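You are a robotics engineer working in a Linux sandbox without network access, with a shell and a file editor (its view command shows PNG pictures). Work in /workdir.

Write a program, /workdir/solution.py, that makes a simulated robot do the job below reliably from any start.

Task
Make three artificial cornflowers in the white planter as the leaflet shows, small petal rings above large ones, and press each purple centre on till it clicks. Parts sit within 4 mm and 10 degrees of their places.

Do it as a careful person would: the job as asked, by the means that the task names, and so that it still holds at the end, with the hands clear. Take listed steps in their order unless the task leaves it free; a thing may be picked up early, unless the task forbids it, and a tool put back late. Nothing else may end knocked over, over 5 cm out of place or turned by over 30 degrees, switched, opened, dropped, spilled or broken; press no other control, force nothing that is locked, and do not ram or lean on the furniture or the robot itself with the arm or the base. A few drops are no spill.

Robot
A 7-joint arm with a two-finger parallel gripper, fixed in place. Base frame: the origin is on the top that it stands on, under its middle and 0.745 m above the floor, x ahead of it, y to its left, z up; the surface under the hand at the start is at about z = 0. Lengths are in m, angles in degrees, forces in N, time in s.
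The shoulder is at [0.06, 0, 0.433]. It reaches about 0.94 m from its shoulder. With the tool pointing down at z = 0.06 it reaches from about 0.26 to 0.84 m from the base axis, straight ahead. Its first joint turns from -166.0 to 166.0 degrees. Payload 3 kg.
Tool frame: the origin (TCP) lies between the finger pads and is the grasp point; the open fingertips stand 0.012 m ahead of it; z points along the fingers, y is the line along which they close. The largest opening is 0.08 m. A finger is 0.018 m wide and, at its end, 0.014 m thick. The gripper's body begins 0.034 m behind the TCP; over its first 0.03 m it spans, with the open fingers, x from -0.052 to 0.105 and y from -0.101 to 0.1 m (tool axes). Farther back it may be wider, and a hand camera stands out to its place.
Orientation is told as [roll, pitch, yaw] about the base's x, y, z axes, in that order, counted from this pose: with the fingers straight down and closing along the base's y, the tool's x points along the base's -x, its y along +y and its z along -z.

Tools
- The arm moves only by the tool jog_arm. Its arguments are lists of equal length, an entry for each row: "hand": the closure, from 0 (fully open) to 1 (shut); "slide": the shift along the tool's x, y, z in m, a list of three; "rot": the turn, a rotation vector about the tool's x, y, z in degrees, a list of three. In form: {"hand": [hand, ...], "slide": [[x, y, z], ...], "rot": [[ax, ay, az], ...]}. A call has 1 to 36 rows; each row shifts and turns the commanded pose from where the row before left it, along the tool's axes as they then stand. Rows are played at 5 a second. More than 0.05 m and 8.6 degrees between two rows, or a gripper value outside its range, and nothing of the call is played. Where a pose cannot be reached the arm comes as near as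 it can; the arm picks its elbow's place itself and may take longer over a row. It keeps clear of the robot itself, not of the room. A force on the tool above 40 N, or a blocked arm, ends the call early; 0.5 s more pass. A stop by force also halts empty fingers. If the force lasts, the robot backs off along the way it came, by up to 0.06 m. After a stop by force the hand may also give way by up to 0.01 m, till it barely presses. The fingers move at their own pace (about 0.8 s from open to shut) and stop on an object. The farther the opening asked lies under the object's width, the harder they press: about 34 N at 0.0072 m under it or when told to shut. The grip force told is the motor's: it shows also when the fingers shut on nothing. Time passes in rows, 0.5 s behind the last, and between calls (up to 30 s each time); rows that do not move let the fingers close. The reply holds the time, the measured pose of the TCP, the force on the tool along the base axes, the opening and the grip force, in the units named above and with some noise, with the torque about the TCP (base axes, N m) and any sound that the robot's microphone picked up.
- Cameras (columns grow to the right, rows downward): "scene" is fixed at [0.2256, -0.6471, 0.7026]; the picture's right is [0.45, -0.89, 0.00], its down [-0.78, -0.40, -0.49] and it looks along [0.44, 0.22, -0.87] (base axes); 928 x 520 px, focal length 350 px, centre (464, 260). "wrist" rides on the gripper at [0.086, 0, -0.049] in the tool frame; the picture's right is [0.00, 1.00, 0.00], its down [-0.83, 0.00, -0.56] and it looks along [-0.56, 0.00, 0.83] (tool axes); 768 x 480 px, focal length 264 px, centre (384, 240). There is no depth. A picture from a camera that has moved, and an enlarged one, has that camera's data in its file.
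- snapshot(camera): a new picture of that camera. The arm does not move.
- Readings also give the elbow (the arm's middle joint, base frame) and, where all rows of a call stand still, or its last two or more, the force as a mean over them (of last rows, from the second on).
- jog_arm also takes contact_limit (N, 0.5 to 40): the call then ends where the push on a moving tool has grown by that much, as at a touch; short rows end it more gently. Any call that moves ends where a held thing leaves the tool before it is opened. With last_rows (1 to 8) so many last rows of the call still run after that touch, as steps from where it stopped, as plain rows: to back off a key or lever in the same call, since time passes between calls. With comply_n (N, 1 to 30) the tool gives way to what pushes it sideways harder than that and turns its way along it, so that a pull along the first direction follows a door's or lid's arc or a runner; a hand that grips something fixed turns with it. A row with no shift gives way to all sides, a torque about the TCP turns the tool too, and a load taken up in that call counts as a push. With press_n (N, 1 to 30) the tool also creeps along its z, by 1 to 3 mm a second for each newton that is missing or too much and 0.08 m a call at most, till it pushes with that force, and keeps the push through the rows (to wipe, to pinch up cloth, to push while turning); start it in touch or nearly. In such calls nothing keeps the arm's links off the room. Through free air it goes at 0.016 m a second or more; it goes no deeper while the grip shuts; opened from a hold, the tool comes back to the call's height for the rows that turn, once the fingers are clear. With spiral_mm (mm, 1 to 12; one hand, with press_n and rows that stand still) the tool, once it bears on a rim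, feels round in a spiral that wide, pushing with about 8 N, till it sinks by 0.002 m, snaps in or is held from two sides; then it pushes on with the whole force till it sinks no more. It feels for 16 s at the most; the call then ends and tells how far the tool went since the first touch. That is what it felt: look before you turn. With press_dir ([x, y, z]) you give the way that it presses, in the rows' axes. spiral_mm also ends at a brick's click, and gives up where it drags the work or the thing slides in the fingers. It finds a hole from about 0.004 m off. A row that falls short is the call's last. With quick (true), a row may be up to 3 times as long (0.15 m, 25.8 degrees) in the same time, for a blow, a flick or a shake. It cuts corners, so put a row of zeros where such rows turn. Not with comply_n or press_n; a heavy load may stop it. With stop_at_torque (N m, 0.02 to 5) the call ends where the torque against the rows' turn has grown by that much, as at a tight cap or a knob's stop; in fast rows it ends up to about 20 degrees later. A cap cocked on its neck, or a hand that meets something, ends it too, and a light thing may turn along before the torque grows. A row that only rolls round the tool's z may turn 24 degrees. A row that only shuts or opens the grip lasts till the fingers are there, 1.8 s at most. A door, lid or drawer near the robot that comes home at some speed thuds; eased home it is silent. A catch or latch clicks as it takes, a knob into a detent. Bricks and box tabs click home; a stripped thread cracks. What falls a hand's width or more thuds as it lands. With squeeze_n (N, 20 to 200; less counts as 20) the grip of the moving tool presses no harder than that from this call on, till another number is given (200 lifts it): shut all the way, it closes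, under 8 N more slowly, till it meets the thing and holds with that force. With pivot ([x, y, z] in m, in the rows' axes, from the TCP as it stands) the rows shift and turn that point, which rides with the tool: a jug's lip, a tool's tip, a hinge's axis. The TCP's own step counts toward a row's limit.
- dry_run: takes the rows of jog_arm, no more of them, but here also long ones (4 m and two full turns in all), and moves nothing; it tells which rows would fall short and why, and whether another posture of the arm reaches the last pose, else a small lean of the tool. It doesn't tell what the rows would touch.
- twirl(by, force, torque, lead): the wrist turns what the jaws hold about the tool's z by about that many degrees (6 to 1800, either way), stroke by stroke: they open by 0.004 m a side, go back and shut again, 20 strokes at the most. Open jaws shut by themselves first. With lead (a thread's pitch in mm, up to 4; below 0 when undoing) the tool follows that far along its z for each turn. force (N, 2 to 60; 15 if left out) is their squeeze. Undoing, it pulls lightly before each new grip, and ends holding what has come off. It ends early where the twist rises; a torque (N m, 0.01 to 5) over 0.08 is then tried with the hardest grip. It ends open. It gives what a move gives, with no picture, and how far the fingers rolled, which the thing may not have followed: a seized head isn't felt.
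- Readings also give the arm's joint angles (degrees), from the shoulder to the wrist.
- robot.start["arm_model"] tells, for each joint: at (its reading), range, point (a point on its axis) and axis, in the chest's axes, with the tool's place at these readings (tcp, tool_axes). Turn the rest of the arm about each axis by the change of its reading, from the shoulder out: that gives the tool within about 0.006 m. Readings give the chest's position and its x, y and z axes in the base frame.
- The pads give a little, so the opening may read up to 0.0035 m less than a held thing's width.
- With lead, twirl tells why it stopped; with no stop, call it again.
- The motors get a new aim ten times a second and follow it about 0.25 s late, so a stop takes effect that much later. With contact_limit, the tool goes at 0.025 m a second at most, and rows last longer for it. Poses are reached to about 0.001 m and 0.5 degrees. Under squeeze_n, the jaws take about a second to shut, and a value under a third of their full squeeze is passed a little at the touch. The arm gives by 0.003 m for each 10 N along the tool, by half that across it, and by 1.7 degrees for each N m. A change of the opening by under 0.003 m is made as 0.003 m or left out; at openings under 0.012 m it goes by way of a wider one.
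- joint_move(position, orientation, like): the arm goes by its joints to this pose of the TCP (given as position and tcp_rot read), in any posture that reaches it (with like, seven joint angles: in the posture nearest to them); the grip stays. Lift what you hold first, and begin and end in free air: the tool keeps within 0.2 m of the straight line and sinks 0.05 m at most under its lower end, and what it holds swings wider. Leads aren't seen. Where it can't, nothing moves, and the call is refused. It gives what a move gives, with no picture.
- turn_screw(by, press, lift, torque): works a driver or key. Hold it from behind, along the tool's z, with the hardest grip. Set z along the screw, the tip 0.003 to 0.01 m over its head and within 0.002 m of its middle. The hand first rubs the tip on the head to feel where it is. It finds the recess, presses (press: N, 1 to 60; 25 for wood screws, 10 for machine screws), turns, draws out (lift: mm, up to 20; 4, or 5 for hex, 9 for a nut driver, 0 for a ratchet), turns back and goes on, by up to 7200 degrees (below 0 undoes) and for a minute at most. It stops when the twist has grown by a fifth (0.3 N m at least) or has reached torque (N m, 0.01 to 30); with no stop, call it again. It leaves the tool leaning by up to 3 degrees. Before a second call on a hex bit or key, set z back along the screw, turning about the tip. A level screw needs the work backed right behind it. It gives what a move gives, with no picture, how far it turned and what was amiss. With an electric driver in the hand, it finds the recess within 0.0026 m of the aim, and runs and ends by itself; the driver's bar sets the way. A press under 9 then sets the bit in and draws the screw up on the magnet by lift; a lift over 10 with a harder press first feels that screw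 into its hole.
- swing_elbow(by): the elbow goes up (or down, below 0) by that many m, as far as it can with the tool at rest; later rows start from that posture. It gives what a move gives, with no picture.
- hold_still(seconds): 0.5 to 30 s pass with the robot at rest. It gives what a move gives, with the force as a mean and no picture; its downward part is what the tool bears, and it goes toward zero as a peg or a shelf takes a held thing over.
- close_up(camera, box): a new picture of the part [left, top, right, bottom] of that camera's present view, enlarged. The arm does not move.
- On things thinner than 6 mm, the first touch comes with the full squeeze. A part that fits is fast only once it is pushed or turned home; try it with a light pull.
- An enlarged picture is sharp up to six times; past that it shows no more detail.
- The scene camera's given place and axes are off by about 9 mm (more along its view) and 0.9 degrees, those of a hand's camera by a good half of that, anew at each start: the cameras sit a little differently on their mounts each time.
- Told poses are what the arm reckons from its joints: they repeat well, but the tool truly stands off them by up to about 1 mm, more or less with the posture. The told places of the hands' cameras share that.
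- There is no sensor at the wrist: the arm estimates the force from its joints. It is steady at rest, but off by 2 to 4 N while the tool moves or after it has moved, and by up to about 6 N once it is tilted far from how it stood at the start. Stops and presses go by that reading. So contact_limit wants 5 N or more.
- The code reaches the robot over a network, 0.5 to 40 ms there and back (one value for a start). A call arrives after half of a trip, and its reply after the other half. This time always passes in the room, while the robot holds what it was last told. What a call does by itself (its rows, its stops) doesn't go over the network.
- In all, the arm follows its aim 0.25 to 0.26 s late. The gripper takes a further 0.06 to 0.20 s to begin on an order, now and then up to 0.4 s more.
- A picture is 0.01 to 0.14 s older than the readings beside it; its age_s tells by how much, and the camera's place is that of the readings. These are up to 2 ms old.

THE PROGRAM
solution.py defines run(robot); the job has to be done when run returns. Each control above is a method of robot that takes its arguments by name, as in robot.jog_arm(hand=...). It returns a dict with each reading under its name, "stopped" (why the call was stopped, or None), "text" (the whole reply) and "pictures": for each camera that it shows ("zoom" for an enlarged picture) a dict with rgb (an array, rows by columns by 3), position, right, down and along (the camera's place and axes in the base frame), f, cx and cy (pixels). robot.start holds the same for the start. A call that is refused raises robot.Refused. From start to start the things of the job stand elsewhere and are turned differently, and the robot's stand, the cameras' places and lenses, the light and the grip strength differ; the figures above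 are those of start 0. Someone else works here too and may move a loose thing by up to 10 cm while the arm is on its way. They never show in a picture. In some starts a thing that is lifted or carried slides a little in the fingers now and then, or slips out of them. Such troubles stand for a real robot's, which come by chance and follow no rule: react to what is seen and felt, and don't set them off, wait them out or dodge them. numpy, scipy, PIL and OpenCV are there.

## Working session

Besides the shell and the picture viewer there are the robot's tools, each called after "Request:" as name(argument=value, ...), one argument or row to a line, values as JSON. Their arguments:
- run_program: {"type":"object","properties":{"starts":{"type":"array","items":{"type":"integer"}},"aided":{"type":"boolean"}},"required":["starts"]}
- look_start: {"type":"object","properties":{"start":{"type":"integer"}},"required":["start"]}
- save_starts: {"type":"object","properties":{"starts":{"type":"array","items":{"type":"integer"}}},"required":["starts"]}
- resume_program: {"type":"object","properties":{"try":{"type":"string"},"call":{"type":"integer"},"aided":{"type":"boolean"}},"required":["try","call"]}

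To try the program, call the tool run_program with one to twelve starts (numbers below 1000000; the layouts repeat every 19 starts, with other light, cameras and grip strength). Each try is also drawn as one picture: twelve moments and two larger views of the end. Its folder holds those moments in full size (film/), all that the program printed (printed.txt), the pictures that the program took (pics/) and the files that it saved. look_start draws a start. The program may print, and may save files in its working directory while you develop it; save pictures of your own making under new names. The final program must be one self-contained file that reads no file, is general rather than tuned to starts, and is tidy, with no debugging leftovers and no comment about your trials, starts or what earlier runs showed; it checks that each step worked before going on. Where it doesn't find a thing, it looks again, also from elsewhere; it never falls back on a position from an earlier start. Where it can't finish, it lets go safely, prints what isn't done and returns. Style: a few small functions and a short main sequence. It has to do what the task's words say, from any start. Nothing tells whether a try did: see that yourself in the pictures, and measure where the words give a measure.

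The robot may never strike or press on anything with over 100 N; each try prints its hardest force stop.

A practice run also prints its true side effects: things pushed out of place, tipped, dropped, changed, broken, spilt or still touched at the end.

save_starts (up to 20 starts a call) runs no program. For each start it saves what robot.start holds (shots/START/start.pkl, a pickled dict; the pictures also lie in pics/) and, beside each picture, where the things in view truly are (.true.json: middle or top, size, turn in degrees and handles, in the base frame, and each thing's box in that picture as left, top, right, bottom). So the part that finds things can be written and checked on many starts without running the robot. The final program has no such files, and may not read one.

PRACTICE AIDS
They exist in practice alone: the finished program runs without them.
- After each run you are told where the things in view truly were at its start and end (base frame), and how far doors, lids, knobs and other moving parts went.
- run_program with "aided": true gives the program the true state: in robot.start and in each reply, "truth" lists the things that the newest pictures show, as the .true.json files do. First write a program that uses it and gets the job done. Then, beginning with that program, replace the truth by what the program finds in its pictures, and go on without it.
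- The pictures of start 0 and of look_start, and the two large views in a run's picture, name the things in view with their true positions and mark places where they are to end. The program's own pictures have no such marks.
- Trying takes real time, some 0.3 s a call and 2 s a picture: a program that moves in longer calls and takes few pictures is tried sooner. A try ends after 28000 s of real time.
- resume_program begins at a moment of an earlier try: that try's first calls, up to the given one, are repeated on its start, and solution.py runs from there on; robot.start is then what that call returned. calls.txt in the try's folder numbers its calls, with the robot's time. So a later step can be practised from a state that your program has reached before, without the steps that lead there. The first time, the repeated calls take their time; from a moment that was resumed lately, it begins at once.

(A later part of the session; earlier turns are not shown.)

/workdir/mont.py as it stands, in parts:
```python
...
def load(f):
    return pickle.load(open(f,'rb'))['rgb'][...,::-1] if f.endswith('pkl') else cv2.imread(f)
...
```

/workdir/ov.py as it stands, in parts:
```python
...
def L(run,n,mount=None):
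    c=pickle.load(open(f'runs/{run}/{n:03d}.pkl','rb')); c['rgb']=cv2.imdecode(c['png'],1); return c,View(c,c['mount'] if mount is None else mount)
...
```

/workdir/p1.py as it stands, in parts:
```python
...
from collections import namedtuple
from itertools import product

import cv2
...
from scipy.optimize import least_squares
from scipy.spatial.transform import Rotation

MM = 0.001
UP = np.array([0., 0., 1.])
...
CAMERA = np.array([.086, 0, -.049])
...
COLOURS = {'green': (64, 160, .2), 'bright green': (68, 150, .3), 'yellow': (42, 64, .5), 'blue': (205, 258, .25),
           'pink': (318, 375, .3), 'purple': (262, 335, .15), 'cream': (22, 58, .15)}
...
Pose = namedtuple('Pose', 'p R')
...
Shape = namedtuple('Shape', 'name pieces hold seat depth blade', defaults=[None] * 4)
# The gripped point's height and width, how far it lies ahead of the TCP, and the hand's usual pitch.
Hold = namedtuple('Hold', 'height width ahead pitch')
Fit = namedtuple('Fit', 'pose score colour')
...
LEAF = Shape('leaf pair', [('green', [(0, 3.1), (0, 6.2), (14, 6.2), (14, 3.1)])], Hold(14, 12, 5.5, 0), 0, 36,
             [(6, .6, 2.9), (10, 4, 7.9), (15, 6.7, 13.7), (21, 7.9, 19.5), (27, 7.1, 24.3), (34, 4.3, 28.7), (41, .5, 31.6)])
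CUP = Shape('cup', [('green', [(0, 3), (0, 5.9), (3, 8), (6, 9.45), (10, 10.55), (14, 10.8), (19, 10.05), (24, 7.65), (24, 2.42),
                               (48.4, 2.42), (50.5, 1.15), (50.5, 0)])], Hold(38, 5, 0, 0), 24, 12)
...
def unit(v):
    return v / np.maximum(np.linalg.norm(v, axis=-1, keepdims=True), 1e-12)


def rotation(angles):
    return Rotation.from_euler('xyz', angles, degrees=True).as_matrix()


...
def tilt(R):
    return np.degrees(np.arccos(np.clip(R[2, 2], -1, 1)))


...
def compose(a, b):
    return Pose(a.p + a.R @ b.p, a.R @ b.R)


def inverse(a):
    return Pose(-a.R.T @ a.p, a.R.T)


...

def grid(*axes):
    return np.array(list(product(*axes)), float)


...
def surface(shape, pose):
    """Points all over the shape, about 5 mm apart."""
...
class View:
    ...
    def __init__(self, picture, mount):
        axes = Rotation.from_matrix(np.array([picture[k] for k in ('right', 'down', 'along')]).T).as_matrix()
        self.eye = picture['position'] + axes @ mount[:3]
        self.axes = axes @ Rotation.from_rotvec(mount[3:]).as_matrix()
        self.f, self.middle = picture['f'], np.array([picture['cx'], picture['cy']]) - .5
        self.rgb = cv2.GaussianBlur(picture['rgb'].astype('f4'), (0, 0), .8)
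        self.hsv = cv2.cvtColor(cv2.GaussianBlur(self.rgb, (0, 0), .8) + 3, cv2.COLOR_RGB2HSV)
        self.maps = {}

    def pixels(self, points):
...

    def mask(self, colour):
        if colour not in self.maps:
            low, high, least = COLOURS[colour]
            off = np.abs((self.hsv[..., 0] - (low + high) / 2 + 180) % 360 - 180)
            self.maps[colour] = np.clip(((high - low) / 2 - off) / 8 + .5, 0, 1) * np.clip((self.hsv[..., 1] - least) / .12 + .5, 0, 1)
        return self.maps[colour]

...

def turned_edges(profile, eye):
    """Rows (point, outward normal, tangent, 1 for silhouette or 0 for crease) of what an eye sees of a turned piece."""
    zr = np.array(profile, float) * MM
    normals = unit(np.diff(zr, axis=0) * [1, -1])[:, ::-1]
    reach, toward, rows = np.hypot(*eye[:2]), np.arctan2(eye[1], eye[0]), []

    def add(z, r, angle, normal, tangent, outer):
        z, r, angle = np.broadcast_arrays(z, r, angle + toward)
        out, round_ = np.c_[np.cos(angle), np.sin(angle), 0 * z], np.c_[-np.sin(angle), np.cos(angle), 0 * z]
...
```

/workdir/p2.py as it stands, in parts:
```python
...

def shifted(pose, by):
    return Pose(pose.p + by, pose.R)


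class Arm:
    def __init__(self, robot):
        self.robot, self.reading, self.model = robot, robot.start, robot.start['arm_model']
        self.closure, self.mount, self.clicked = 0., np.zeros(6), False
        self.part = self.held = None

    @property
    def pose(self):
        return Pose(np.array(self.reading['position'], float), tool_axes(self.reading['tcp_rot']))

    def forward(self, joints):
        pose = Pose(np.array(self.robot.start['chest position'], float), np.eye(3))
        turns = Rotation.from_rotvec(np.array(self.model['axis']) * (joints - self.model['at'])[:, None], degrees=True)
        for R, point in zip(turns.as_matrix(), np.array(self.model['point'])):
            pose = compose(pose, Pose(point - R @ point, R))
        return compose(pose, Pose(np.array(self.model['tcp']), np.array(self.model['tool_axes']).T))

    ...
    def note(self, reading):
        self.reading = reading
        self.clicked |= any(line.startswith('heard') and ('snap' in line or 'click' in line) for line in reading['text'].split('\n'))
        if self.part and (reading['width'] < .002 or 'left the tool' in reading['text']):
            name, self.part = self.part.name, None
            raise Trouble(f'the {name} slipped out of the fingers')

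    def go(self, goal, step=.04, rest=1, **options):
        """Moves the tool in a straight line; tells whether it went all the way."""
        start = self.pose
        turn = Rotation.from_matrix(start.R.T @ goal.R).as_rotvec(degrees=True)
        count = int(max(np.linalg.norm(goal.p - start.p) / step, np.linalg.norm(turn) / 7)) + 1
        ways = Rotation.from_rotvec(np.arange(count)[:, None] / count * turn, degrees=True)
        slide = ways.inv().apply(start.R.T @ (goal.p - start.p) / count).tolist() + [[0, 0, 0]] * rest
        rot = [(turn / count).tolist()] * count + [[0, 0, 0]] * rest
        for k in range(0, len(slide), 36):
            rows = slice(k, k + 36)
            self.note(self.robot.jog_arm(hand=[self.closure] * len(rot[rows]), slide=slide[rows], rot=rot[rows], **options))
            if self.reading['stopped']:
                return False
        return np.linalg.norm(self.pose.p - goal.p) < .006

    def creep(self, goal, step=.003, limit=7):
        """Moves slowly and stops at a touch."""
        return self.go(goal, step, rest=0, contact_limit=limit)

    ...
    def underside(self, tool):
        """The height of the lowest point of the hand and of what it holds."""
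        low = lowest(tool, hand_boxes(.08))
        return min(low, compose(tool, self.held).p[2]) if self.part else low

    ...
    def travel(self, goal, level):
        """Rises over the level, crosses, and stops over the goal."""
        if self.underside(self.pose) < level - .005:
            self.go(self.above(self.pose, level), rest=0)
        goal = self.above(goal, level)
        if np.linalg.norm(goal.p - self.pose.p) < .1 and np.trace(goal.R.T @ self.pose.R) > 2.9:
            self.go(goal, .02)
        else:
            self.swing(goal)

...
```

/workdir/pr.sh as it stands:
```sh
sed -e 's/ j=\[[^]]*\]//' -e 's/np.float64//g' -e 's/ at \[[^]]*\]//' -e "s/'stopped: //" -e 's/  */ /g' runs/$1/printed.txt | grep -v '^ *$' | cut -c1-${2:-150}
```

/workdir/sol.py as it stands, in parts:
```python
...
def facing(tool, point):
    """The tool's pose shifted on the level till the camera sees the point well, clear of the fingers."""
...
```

```bash
cd /workdir && bash pr.sh 015_start25 200 | tail -12; ls runs | tr '\n' ' '; for r in runs/*; do c=$(grep -c 'left the tool' $r/printed.txt); [ $c != 0 ] && echo $r && grep 'left the tool' $r/printed.txt | cut -c1-200; done; tail -32 runs/015_start25/calls.txt | head -3
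```

```text
 ! t=1081.3 p=[0.4182, -0.3099, 0.2451] r=[-0.1, -0.4, 0.1] w=0.0005 ['stopped in row 11: F']
 ! t=1088.3 p=[0.4178, -0.3101, 0.2439] r=[-0.2, -0.5, 0.1] w=0.0005 ['heard: snap', 'stopped in row 14: F']
== 2 centre t=1089.4
 fit centre [171, 172] d=[0.1 0.3 1.5] tilt=0.6 s=0.68 c=0.70
 got 1s t=1120.5 p=[0.7728, -0.4325, 0.0574] r=[-0.3, 24.7, 152.1] w=0.0135 
 ! t=1124.9 p=[0.7188, -0.396, 0.2737] r=[-0.4, 24.6, 107.5] w=0.0 ['heard: thud', the held thing left the tool']
Again: the centre slipped out of the fingers.
 ! t=1126.2 p=[0.7181, -0.3969, 0.2729] r=[-0.4, 24.4, 107.4] w=0.0321 ['heard: thud']
 planter [[0.3304, -0.3391, 0.0535], [0.4175, -0.3089, 0.0535], [0.5048, -0.2786, 0.0535]] [-0.0005 -0.0034 -0.0011 -0.0043 0.0059 -0.0077]
 survey 7s [] [('yellow', 332, [0.872, -0.227, 0.092])]
 fit centre [193, 194] d=[-0. -3. -8.] tilt=0.8 s=0.33 c=-0.00
Not finished: no centre is to be seen.
002_start5 003_start5 004_start5 005_start12 005_start17 005_start5 005_start8 006_start17 006_start5 007_start17 008_start17 009_start20 009_start21 009_start22 009_start23 009_start24 009_start25 009_start26 009_start27 010_start22 011_start20 011_start21 011_start22 011_start23 011_start24 011_start25 011_start26 011_start5 012_start21 012_start28 012_start29 012_start5 013_start22 013_start28 014_start22 014_start28 015_start23 015_start25 015_start26 015_start27 015_start30 015_start31 015_start32 015_start33 015_start34 015_start35 runs/009_start27
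   ! t=314.7 p=[0.0895, -0.4357, 0.3101] r=[-0.1, -2.1, 8.2] j=[-100, -8, 14, 148, 6, 40, -100] F=[-1.2, 0.3, 0.6] w=0.0 g=0.1 ['heard: thud', 'stopped: the held thing left the tool; the commanded pos
runs/015_start25
   ! t=1124.9 p=[0.7188, -0.396, 0.2737] r=[-0.4, 24.6, 107.5] j=[-19, 42, -12, 87, -16, 35, -123] w=0.0 ['heard: thud', 'stopped: the held thing left the tool']
831 1145.2 s joint_move
832 1146.2 s hold_still
833 1146.2 s close_up
```

```bash
cd /workdir && cat t12.py; cat mont.py; python3 - <<'E'
from ov import *
c,v=L('015_start26',157)
for t in c['truth']: print(t)
E
```

```text
from ov import *
import time,sys
class R: start=pickle.load(open('shots/0/start.pkl','rb'))
arm=Arm(R); print([arm.joints_for(s) is not None for s in STATIONS])
r='012_start29'; b=Bench(); b.sockets=pickle.load(open(f'runs/{r}/S.pk','rb'))
cv=[L(r,n) for n in range(9,23)]; V=[v for _,v in cv]; t0=time.time()
for blob in carve(V,b.sockets):
    middle = np.median(blob.points, 0)
    if all(np.linalg.norm(surface(*part) - middle, axis=1).min() > .016 for part in b.parts):
        part = standing_part(blob, V); (b.parts if part else b.blobs).append(part or blob)
print(time.time()-t0,[(p.shape.name, p.pose.p.round(3).tolist()) for p in b.parts], [(x.colour, len(x.points), np.median(x.points, 0).round(3).tolist()) for x in b.blobs])
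b.parts=[p for p in b.parts if 'stem' not in p.shape.name]+[Part(s,upright([x,-.223,.008])) for s,x in ((SHORT,.066),(SHORT,.141),(LONG,.213))]
def E(R): return Rotation.from_matrix(R@np.diag([-1.,1,-1])).as_euler('xyz',degrees=True).round()
for k,sh in STEPS:
    part=min([p for p in b.parts if p.shape is sh],key=lambda p: np.linalg.norm(p.pose.p - SHOULDER)); t0=time.time()
    try:
        g,held=plan_fetch(arm,b,k,part); tool=compose(g,inverse(held)); b.parts=[p for p in b.parts if p is not part]
        c,last=plan_mount(arm,b,k,sh,held); t2=compose(last,inverse(held))
        print(k,sh.name,E(tool.R),arm.joints_for(tool).round(),round(clearance(tool,opening_for(sh),b.obstacles()),3),'|',E(t2.R),arm.joints_for(t2).round(),round(c,1),round(time.time()-t0,1))
    except Trouble as t: print(t); b.parts=[p for p in b.parts if p is not part]
    b.stacks[k].append(sh)
import sys,pickle,cv2,numpy as np
def load(f):
    return pickle.load(open(f,'rb'))['rgb'][...,::-1] if f.endswith('pkl') else cv2.imread(f)
def mont(out,fs,cols=2,s=1.,flip=False):
    ims=[load(f) if isinstance(f,str) else f for f in fs]
    h,w=ims[0].shape[:2]
    ims=[cv2.resize(np.ascontiguousarray(i[::-1,::-1] if flip else i),(int(w*s),int(h*s)),interpolation=cv2.INTER_AREA) for i in ims]
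    while len(ims)%cols: ims.append(ims[0]*0)
    cv2.imwrite(out,np.vstack([np.hstack(ims[i:i+cols]) for i in range(0,len(ims),cols)]))
if __name__=='__main__':
    mont(sys.argv[1],sys.argv[5:],int(sys.argv[2]),float(sys.argv[3]),sys.argv[4]=='f')
{'name': 'flower planter', 'centre': [0.432, -0.325, 0.029], 'size': [0.28, 0.08, 0.057], 'yaw': -1.0, 'tilt': 0, 'foot_top_z': [0.0, 0.057]}
{'name': 'short flower stem', 'centre': [0.34, -0.323, 0.085], 'size': [0.011, 0.011, 0.13], 'yaw': -38.0, 'tilt': 0, 'foot_top_z': [0.02, 0.15]}
{'name': 'leaf pair', 'centre': [0.34, -0.323, 0.096], 'size': [0.082, 0.015, 0.032], 'yaw': 23.0, 'tilt': 0, 'foot_top_z': [0.08, 0.112]}
{'name': 'flower cup', 'centre': [0.34, -0.323, 0.162], 'size': [0.021, 0.021, 0.05], 'yaw': 40.0, 'tilt': 0, 'foot_top_z': [0.137, 0.188]}
{'name': 'large blue petal ring', 'centre': [0.34, -0.323, 0.168], 'size': [0.056, 0.057, 0.014], 'yaw': -69.0, 'tilt': 0, 'foot_top_z': [0.161, 0.175]}
{'name': 'small blue petal ring', 'centre': [0.629, -0.34, 0.016], 'size': [0.04, 0.04, 0.015], 'yaw': 0.0, 'tilt': 0, 'foot_top_z': [0.008, 0.023]}
{'name': 'long flower stem', 'centre': [0.432, -0.324, 0.103], 'size': [0.011, 0.011, 0.165], 'yaw': 11.0, 'tilt': 0, 'foot_top_z': [0.02, 0.185]}
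{'name': 'leaf pair', 'centre': [0.431, -0.324, 0.118], 'size': [0.082, 0.015, 0.032], 'yaw': -51.0, 'tilt': 0, 'foot_top_z': [0.102, 0.134]}
{'name': 'flower cup', 'centre': [0.432, -0.324, 0.197], 'size': [0.021, 0.021, 0.05], 'yaw': 37.0, 'tilt': 0, 'foot_top_z': [0.172, 0.223]}
{'name': 'large yellow petal ring', 'centre': [0.432, -0.324, 0.203], 'size': [0.056, 0.057, 0.014], 'yaw': -74.0, 'tilt': 0, 'foot_top_z': [0.196, 0.21]}
{'name': 'small yellow petal ring', 'centre': [0.781, -0.341, 0.016], 'size': [0.04, 0.04, 0.015], 'yaw': 0.0, 'tilt': 0, 'foot_top_z': [0.008, 0.023]}
{'name': 'short flower stem', 'centre': [0.524, -0.326, 0.085], 'size': [0.011, 0.011, 0.13], 'yaw': 82.0, 'tilt': 1, 'foot_top_z': [0.02, 0.15]}
{'name': 'leaf pair', 'centre': [0.524, -0.326, 0.096], 'size': [0.082, 0.015, 0.032], 'yaw': 41.0, 'tilt': 1, 'foot_top_z': [0.08, 0.112]}
{'name': 'flower cup', 'centre': [0.526, -0.326, 0.162], 'size': [0.021, 0.021, 0.05], 'yaw': 46.0, 'tilt': 3, 'foot_top_z': [0.136, 0.188]}
{'name': 'pink bud ring', 'centre': [0.493, -0.423, 0.012], 'size': [0.041, 0.041, 0.025], 'yaw': -88.0, 'tilt': 57, 'foot_top_z': [-0.019, 0.043]}
{'name': 'flower centre', 'centre': [0.63, -0.435, 0.017], 'size': [0.014, 0.014, 0.017], 'yaw': 0.0, 'tilt': 0, 'foot_top_z': [0.008, 0.025]}
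```

```bash
cd /workdir && mkdir -p bak && cp p?.py dev*.py bak/ && python3 - <<'E'
import re
def sub(f,a,b):
    s=open(f).read(); assert s.count(a)==1,(f,a,s.count(a)); open(f,'w').write(s.replace(a,b))
# ---- p1
sub('p1.py',"from itertools import product\n","from functools import lru_cache\nfrom itertools import product\n")
sub('p1.py',"from scipy.spatial.transform","from scipy.spatial import cKDTree\nfrom scipy.spatial.transform")
sub('p1.py',"""# The gripped point's height and width, how far it lies ahead of the TCP, and the hand's usual pitch.
Hold = namedtuple('Hold', 'height width ahead pitch')""","""# The gripped point's height and width, how far it lies ahead of the TCP, and the hand's usual pitch; for a point off
# the axis also how far out it lies and how the hand is turned there.
Hold = namedtuple('Hold', 'height width ahead pitch out turn', defaults=[0, (0, 0, 0)])""")
sub('p1.py',"CUP = Shape('cup'","PINCHED_LEAVES = [LEAF._replace(hold=Hold(22, 1.5, 5.5, 0, 24, (side, 39, 180))) for side in (-90, 90)]\nCUP = Shape('cup'")
sub('p1.py',"""        self.hsv = cv2.cvtColor(cv2.GaussianBlur(self.rgb, (0, 0), .8) + 3, cv2.COLOR_RGB2HSV)
        self.maps = {}
""","")
s=open('p1.py').read(); i=s.index("    def mask(self"); j=s.index("def turned_edges")
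s=s[:i]+'''    @lru_cache(14)
    def mask(self, colour):
        hsv = cv2.cvtColor(cv2.GaussianBlur(self.rgb, (0, 0), .8) + 3, cv2.COLOR_RGB2HSV)
        low, high, least = COLOURS[colour]
        off = np.abs((hsv[..., 0] - (low + high) / 2 + 180) % 360 - 180)
        return np.clip(((high - low) / 2 - off) / 8 + .5, 0, 1) * np.clip((hsv[..., 1] - least) / .12 + .5, 0, 1)

    @lru_cache(14)
    def edges(self, blur):
        """Cosine and sine of twice the direction across the edge at each pixel; short where there is none."""
        soft = cv2.GaussianBlur(np.sqrt(self.rgb), (0, 0), blur) * blur / 8
        gx, gy = cv2.Sobel(soft, -1, 1, 0), cv2.Sobel(soft, -1, 0, 1)
        both = np.dstack([(gx * gx - gy * gy).sum(2), 2 * (gx * gy).sum(2)])
        return both / ((gx * gx + gy * gy).sum(2, keepdims=True) + .1 ** 2)


'''+s[j:]
open('p1.py','w').write(s)
sub('p1.py','''def grid(*axes):''','''def shifted(pose, by):
    return Pose(pose.p + by, pose.R)


def backed(tool, by):
    return shifted(tool, -by * tool.R[:, 2])


def spun(pose, angle):
    return Pose(pose.p, pose.R @ rotation([0, 0, angle]))


def between(a, b, step):
    """Poses on the straight way from a to b, a step and 7 degrees apart at the most."""
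    turn = Rotation.from_matrix(a.R.T @ b.R).as_rotvec()
    count = int(max(np.linalg.norm(b.p - a.p) / step, np.linalg.norm(turn) / np.radians(7))) + 1
    return [Pose(a.p + s * (b.p - a.p), a.R @ Rotation.from_rotvec(s * turn).as_matrix()) for s in np.arange(1, count + 1) / count]


def grid(*axes):''')
# ---- p2
sub('p2.py','''def shifted(pose, by):
    return Pose(pose.p + by, pose.R)


''','''def facing(tool, point, least=4):
    """The tool's pose shifted on the level till the camera sees the point well, clear of the fingers."""
    eye = tool.p + tool.R @ CAMERA
    x, _, z = tool.R.T @ (point - eye)
    angle = np.clip(np.arctan2(-x, z), np.radians(least), np.radians(40))
    ray = tool.R @ [-np.sin(angle), 0, np.cos(angle)]
    return shifted(tool, point - eye - ray * (point[2] - eye[2]) / ray[2])


def looking_down(tool):
    """The tool's pose with the fingers turned to within 40 degrees of straight down."""
    over = np.radians(max(140 - tilt(tool.R), 0))
    return Pose(tool.p, Rotation.from_rotvec(over * unit(np.cross(UP, tool.R[:, 2]))).as_matrix() @ tool.R)


''')
s=open('p2.py').read(); i=s.index("    def go(self"); j=s.index("    def creep")
s=s[:i]+'''    def follow(self, poses, **options):
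        """Moves the tool through the poses, one in each row; tells whether it went all the way."""
        steps = [compose(inverse(a), b) for a, b in zip([self.pose] + poses, poses)]
        slide, rot = np.round([[s.p, Rotation.from_matrix(s.R).as_rotvec(degrees=True)] for s in steps], 8).swapaxes(0, 1).tolist()
        for k in range(0, len(steps), 36):
            rows = slice(k, k + 36)
            self.note(self.robot.jog_arm(hand=[self.closure] * len(rot[rows]), slide=slide[rows], rot=rot[rows], **options))
            if self.reading['stopped']:
                return False
        return np.linalg.norm(self.pose.p - poses[-1].p) < .006

    def go(self, goal, step=.04, rest=1, **options):
        return self.follow(between(self.pose, goal, step) + [goal] * rest, **options)

'''+s[j:]
open('p2.py','w').write(s)
sub('p2.py',"(reading['width'] < .002 or 'left the tool' in reading['text'])","(reading['width'] < min(.4 * self.part.hold.width * MM, .002) or 'left the tool' in reading['text'])")
sub('p2.py',"return min(low, compose(tool, self.held).p[2]) if self.part else low","return min(low, surface(self.part, compose(tool, self.held))[:, 2].min()) if self.part else low")
sub('p2.py',"np.linalg.norm(goal.p - self.pose.p) < .1 and","np.linalg.norm(goal.p - self.pose.p) < .15 and")
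E
python3 - <<'E'
import cv2,numpy as np
print(cv2.__version__, cv2.remap(np.zeros((10,10,5),'u1'),np.zeros((3,3),'f4'),np.zeros((3,3),'f4'),cv2.INTER_LINEAR,borderMode=cv2.BORDER_REPLICATE).shape)
E
cd /workdir; python3 - <<'E'
from ov import *
for r in sorted(glob.glob('runs/01[0-4]*')):
    f=sorted(glob.glob(r+'/[0-9]*.pkl'))
    if not f: continue
    c=pickle.load(open(f[-1],'rb')); T=c.get('truth') or []
    print(r,len(f),[(t['name'],t['tilt']) for t in T if t.get('tilt',0)>15])
E
```

```text
4.12.0 (3, 3, 5)
runs/011_start20 15 []
runs/011_start21 15 []
runs/011_start22 15 []
runs/011_start23 15 []
runs/011_start24 15 []
runs/011_start25 15 []
runs/011_start26 15 []
runs/011_start5 15 []
runs/012_start21 22 []
runs/012_start28 22 []
runs/012_start29 22 []
runs/012_start5 22 []
runs/013_start22 29 []
runs/013_start28 29 []
runs/014_start22 209 []
runs/014_start28 209 []
```

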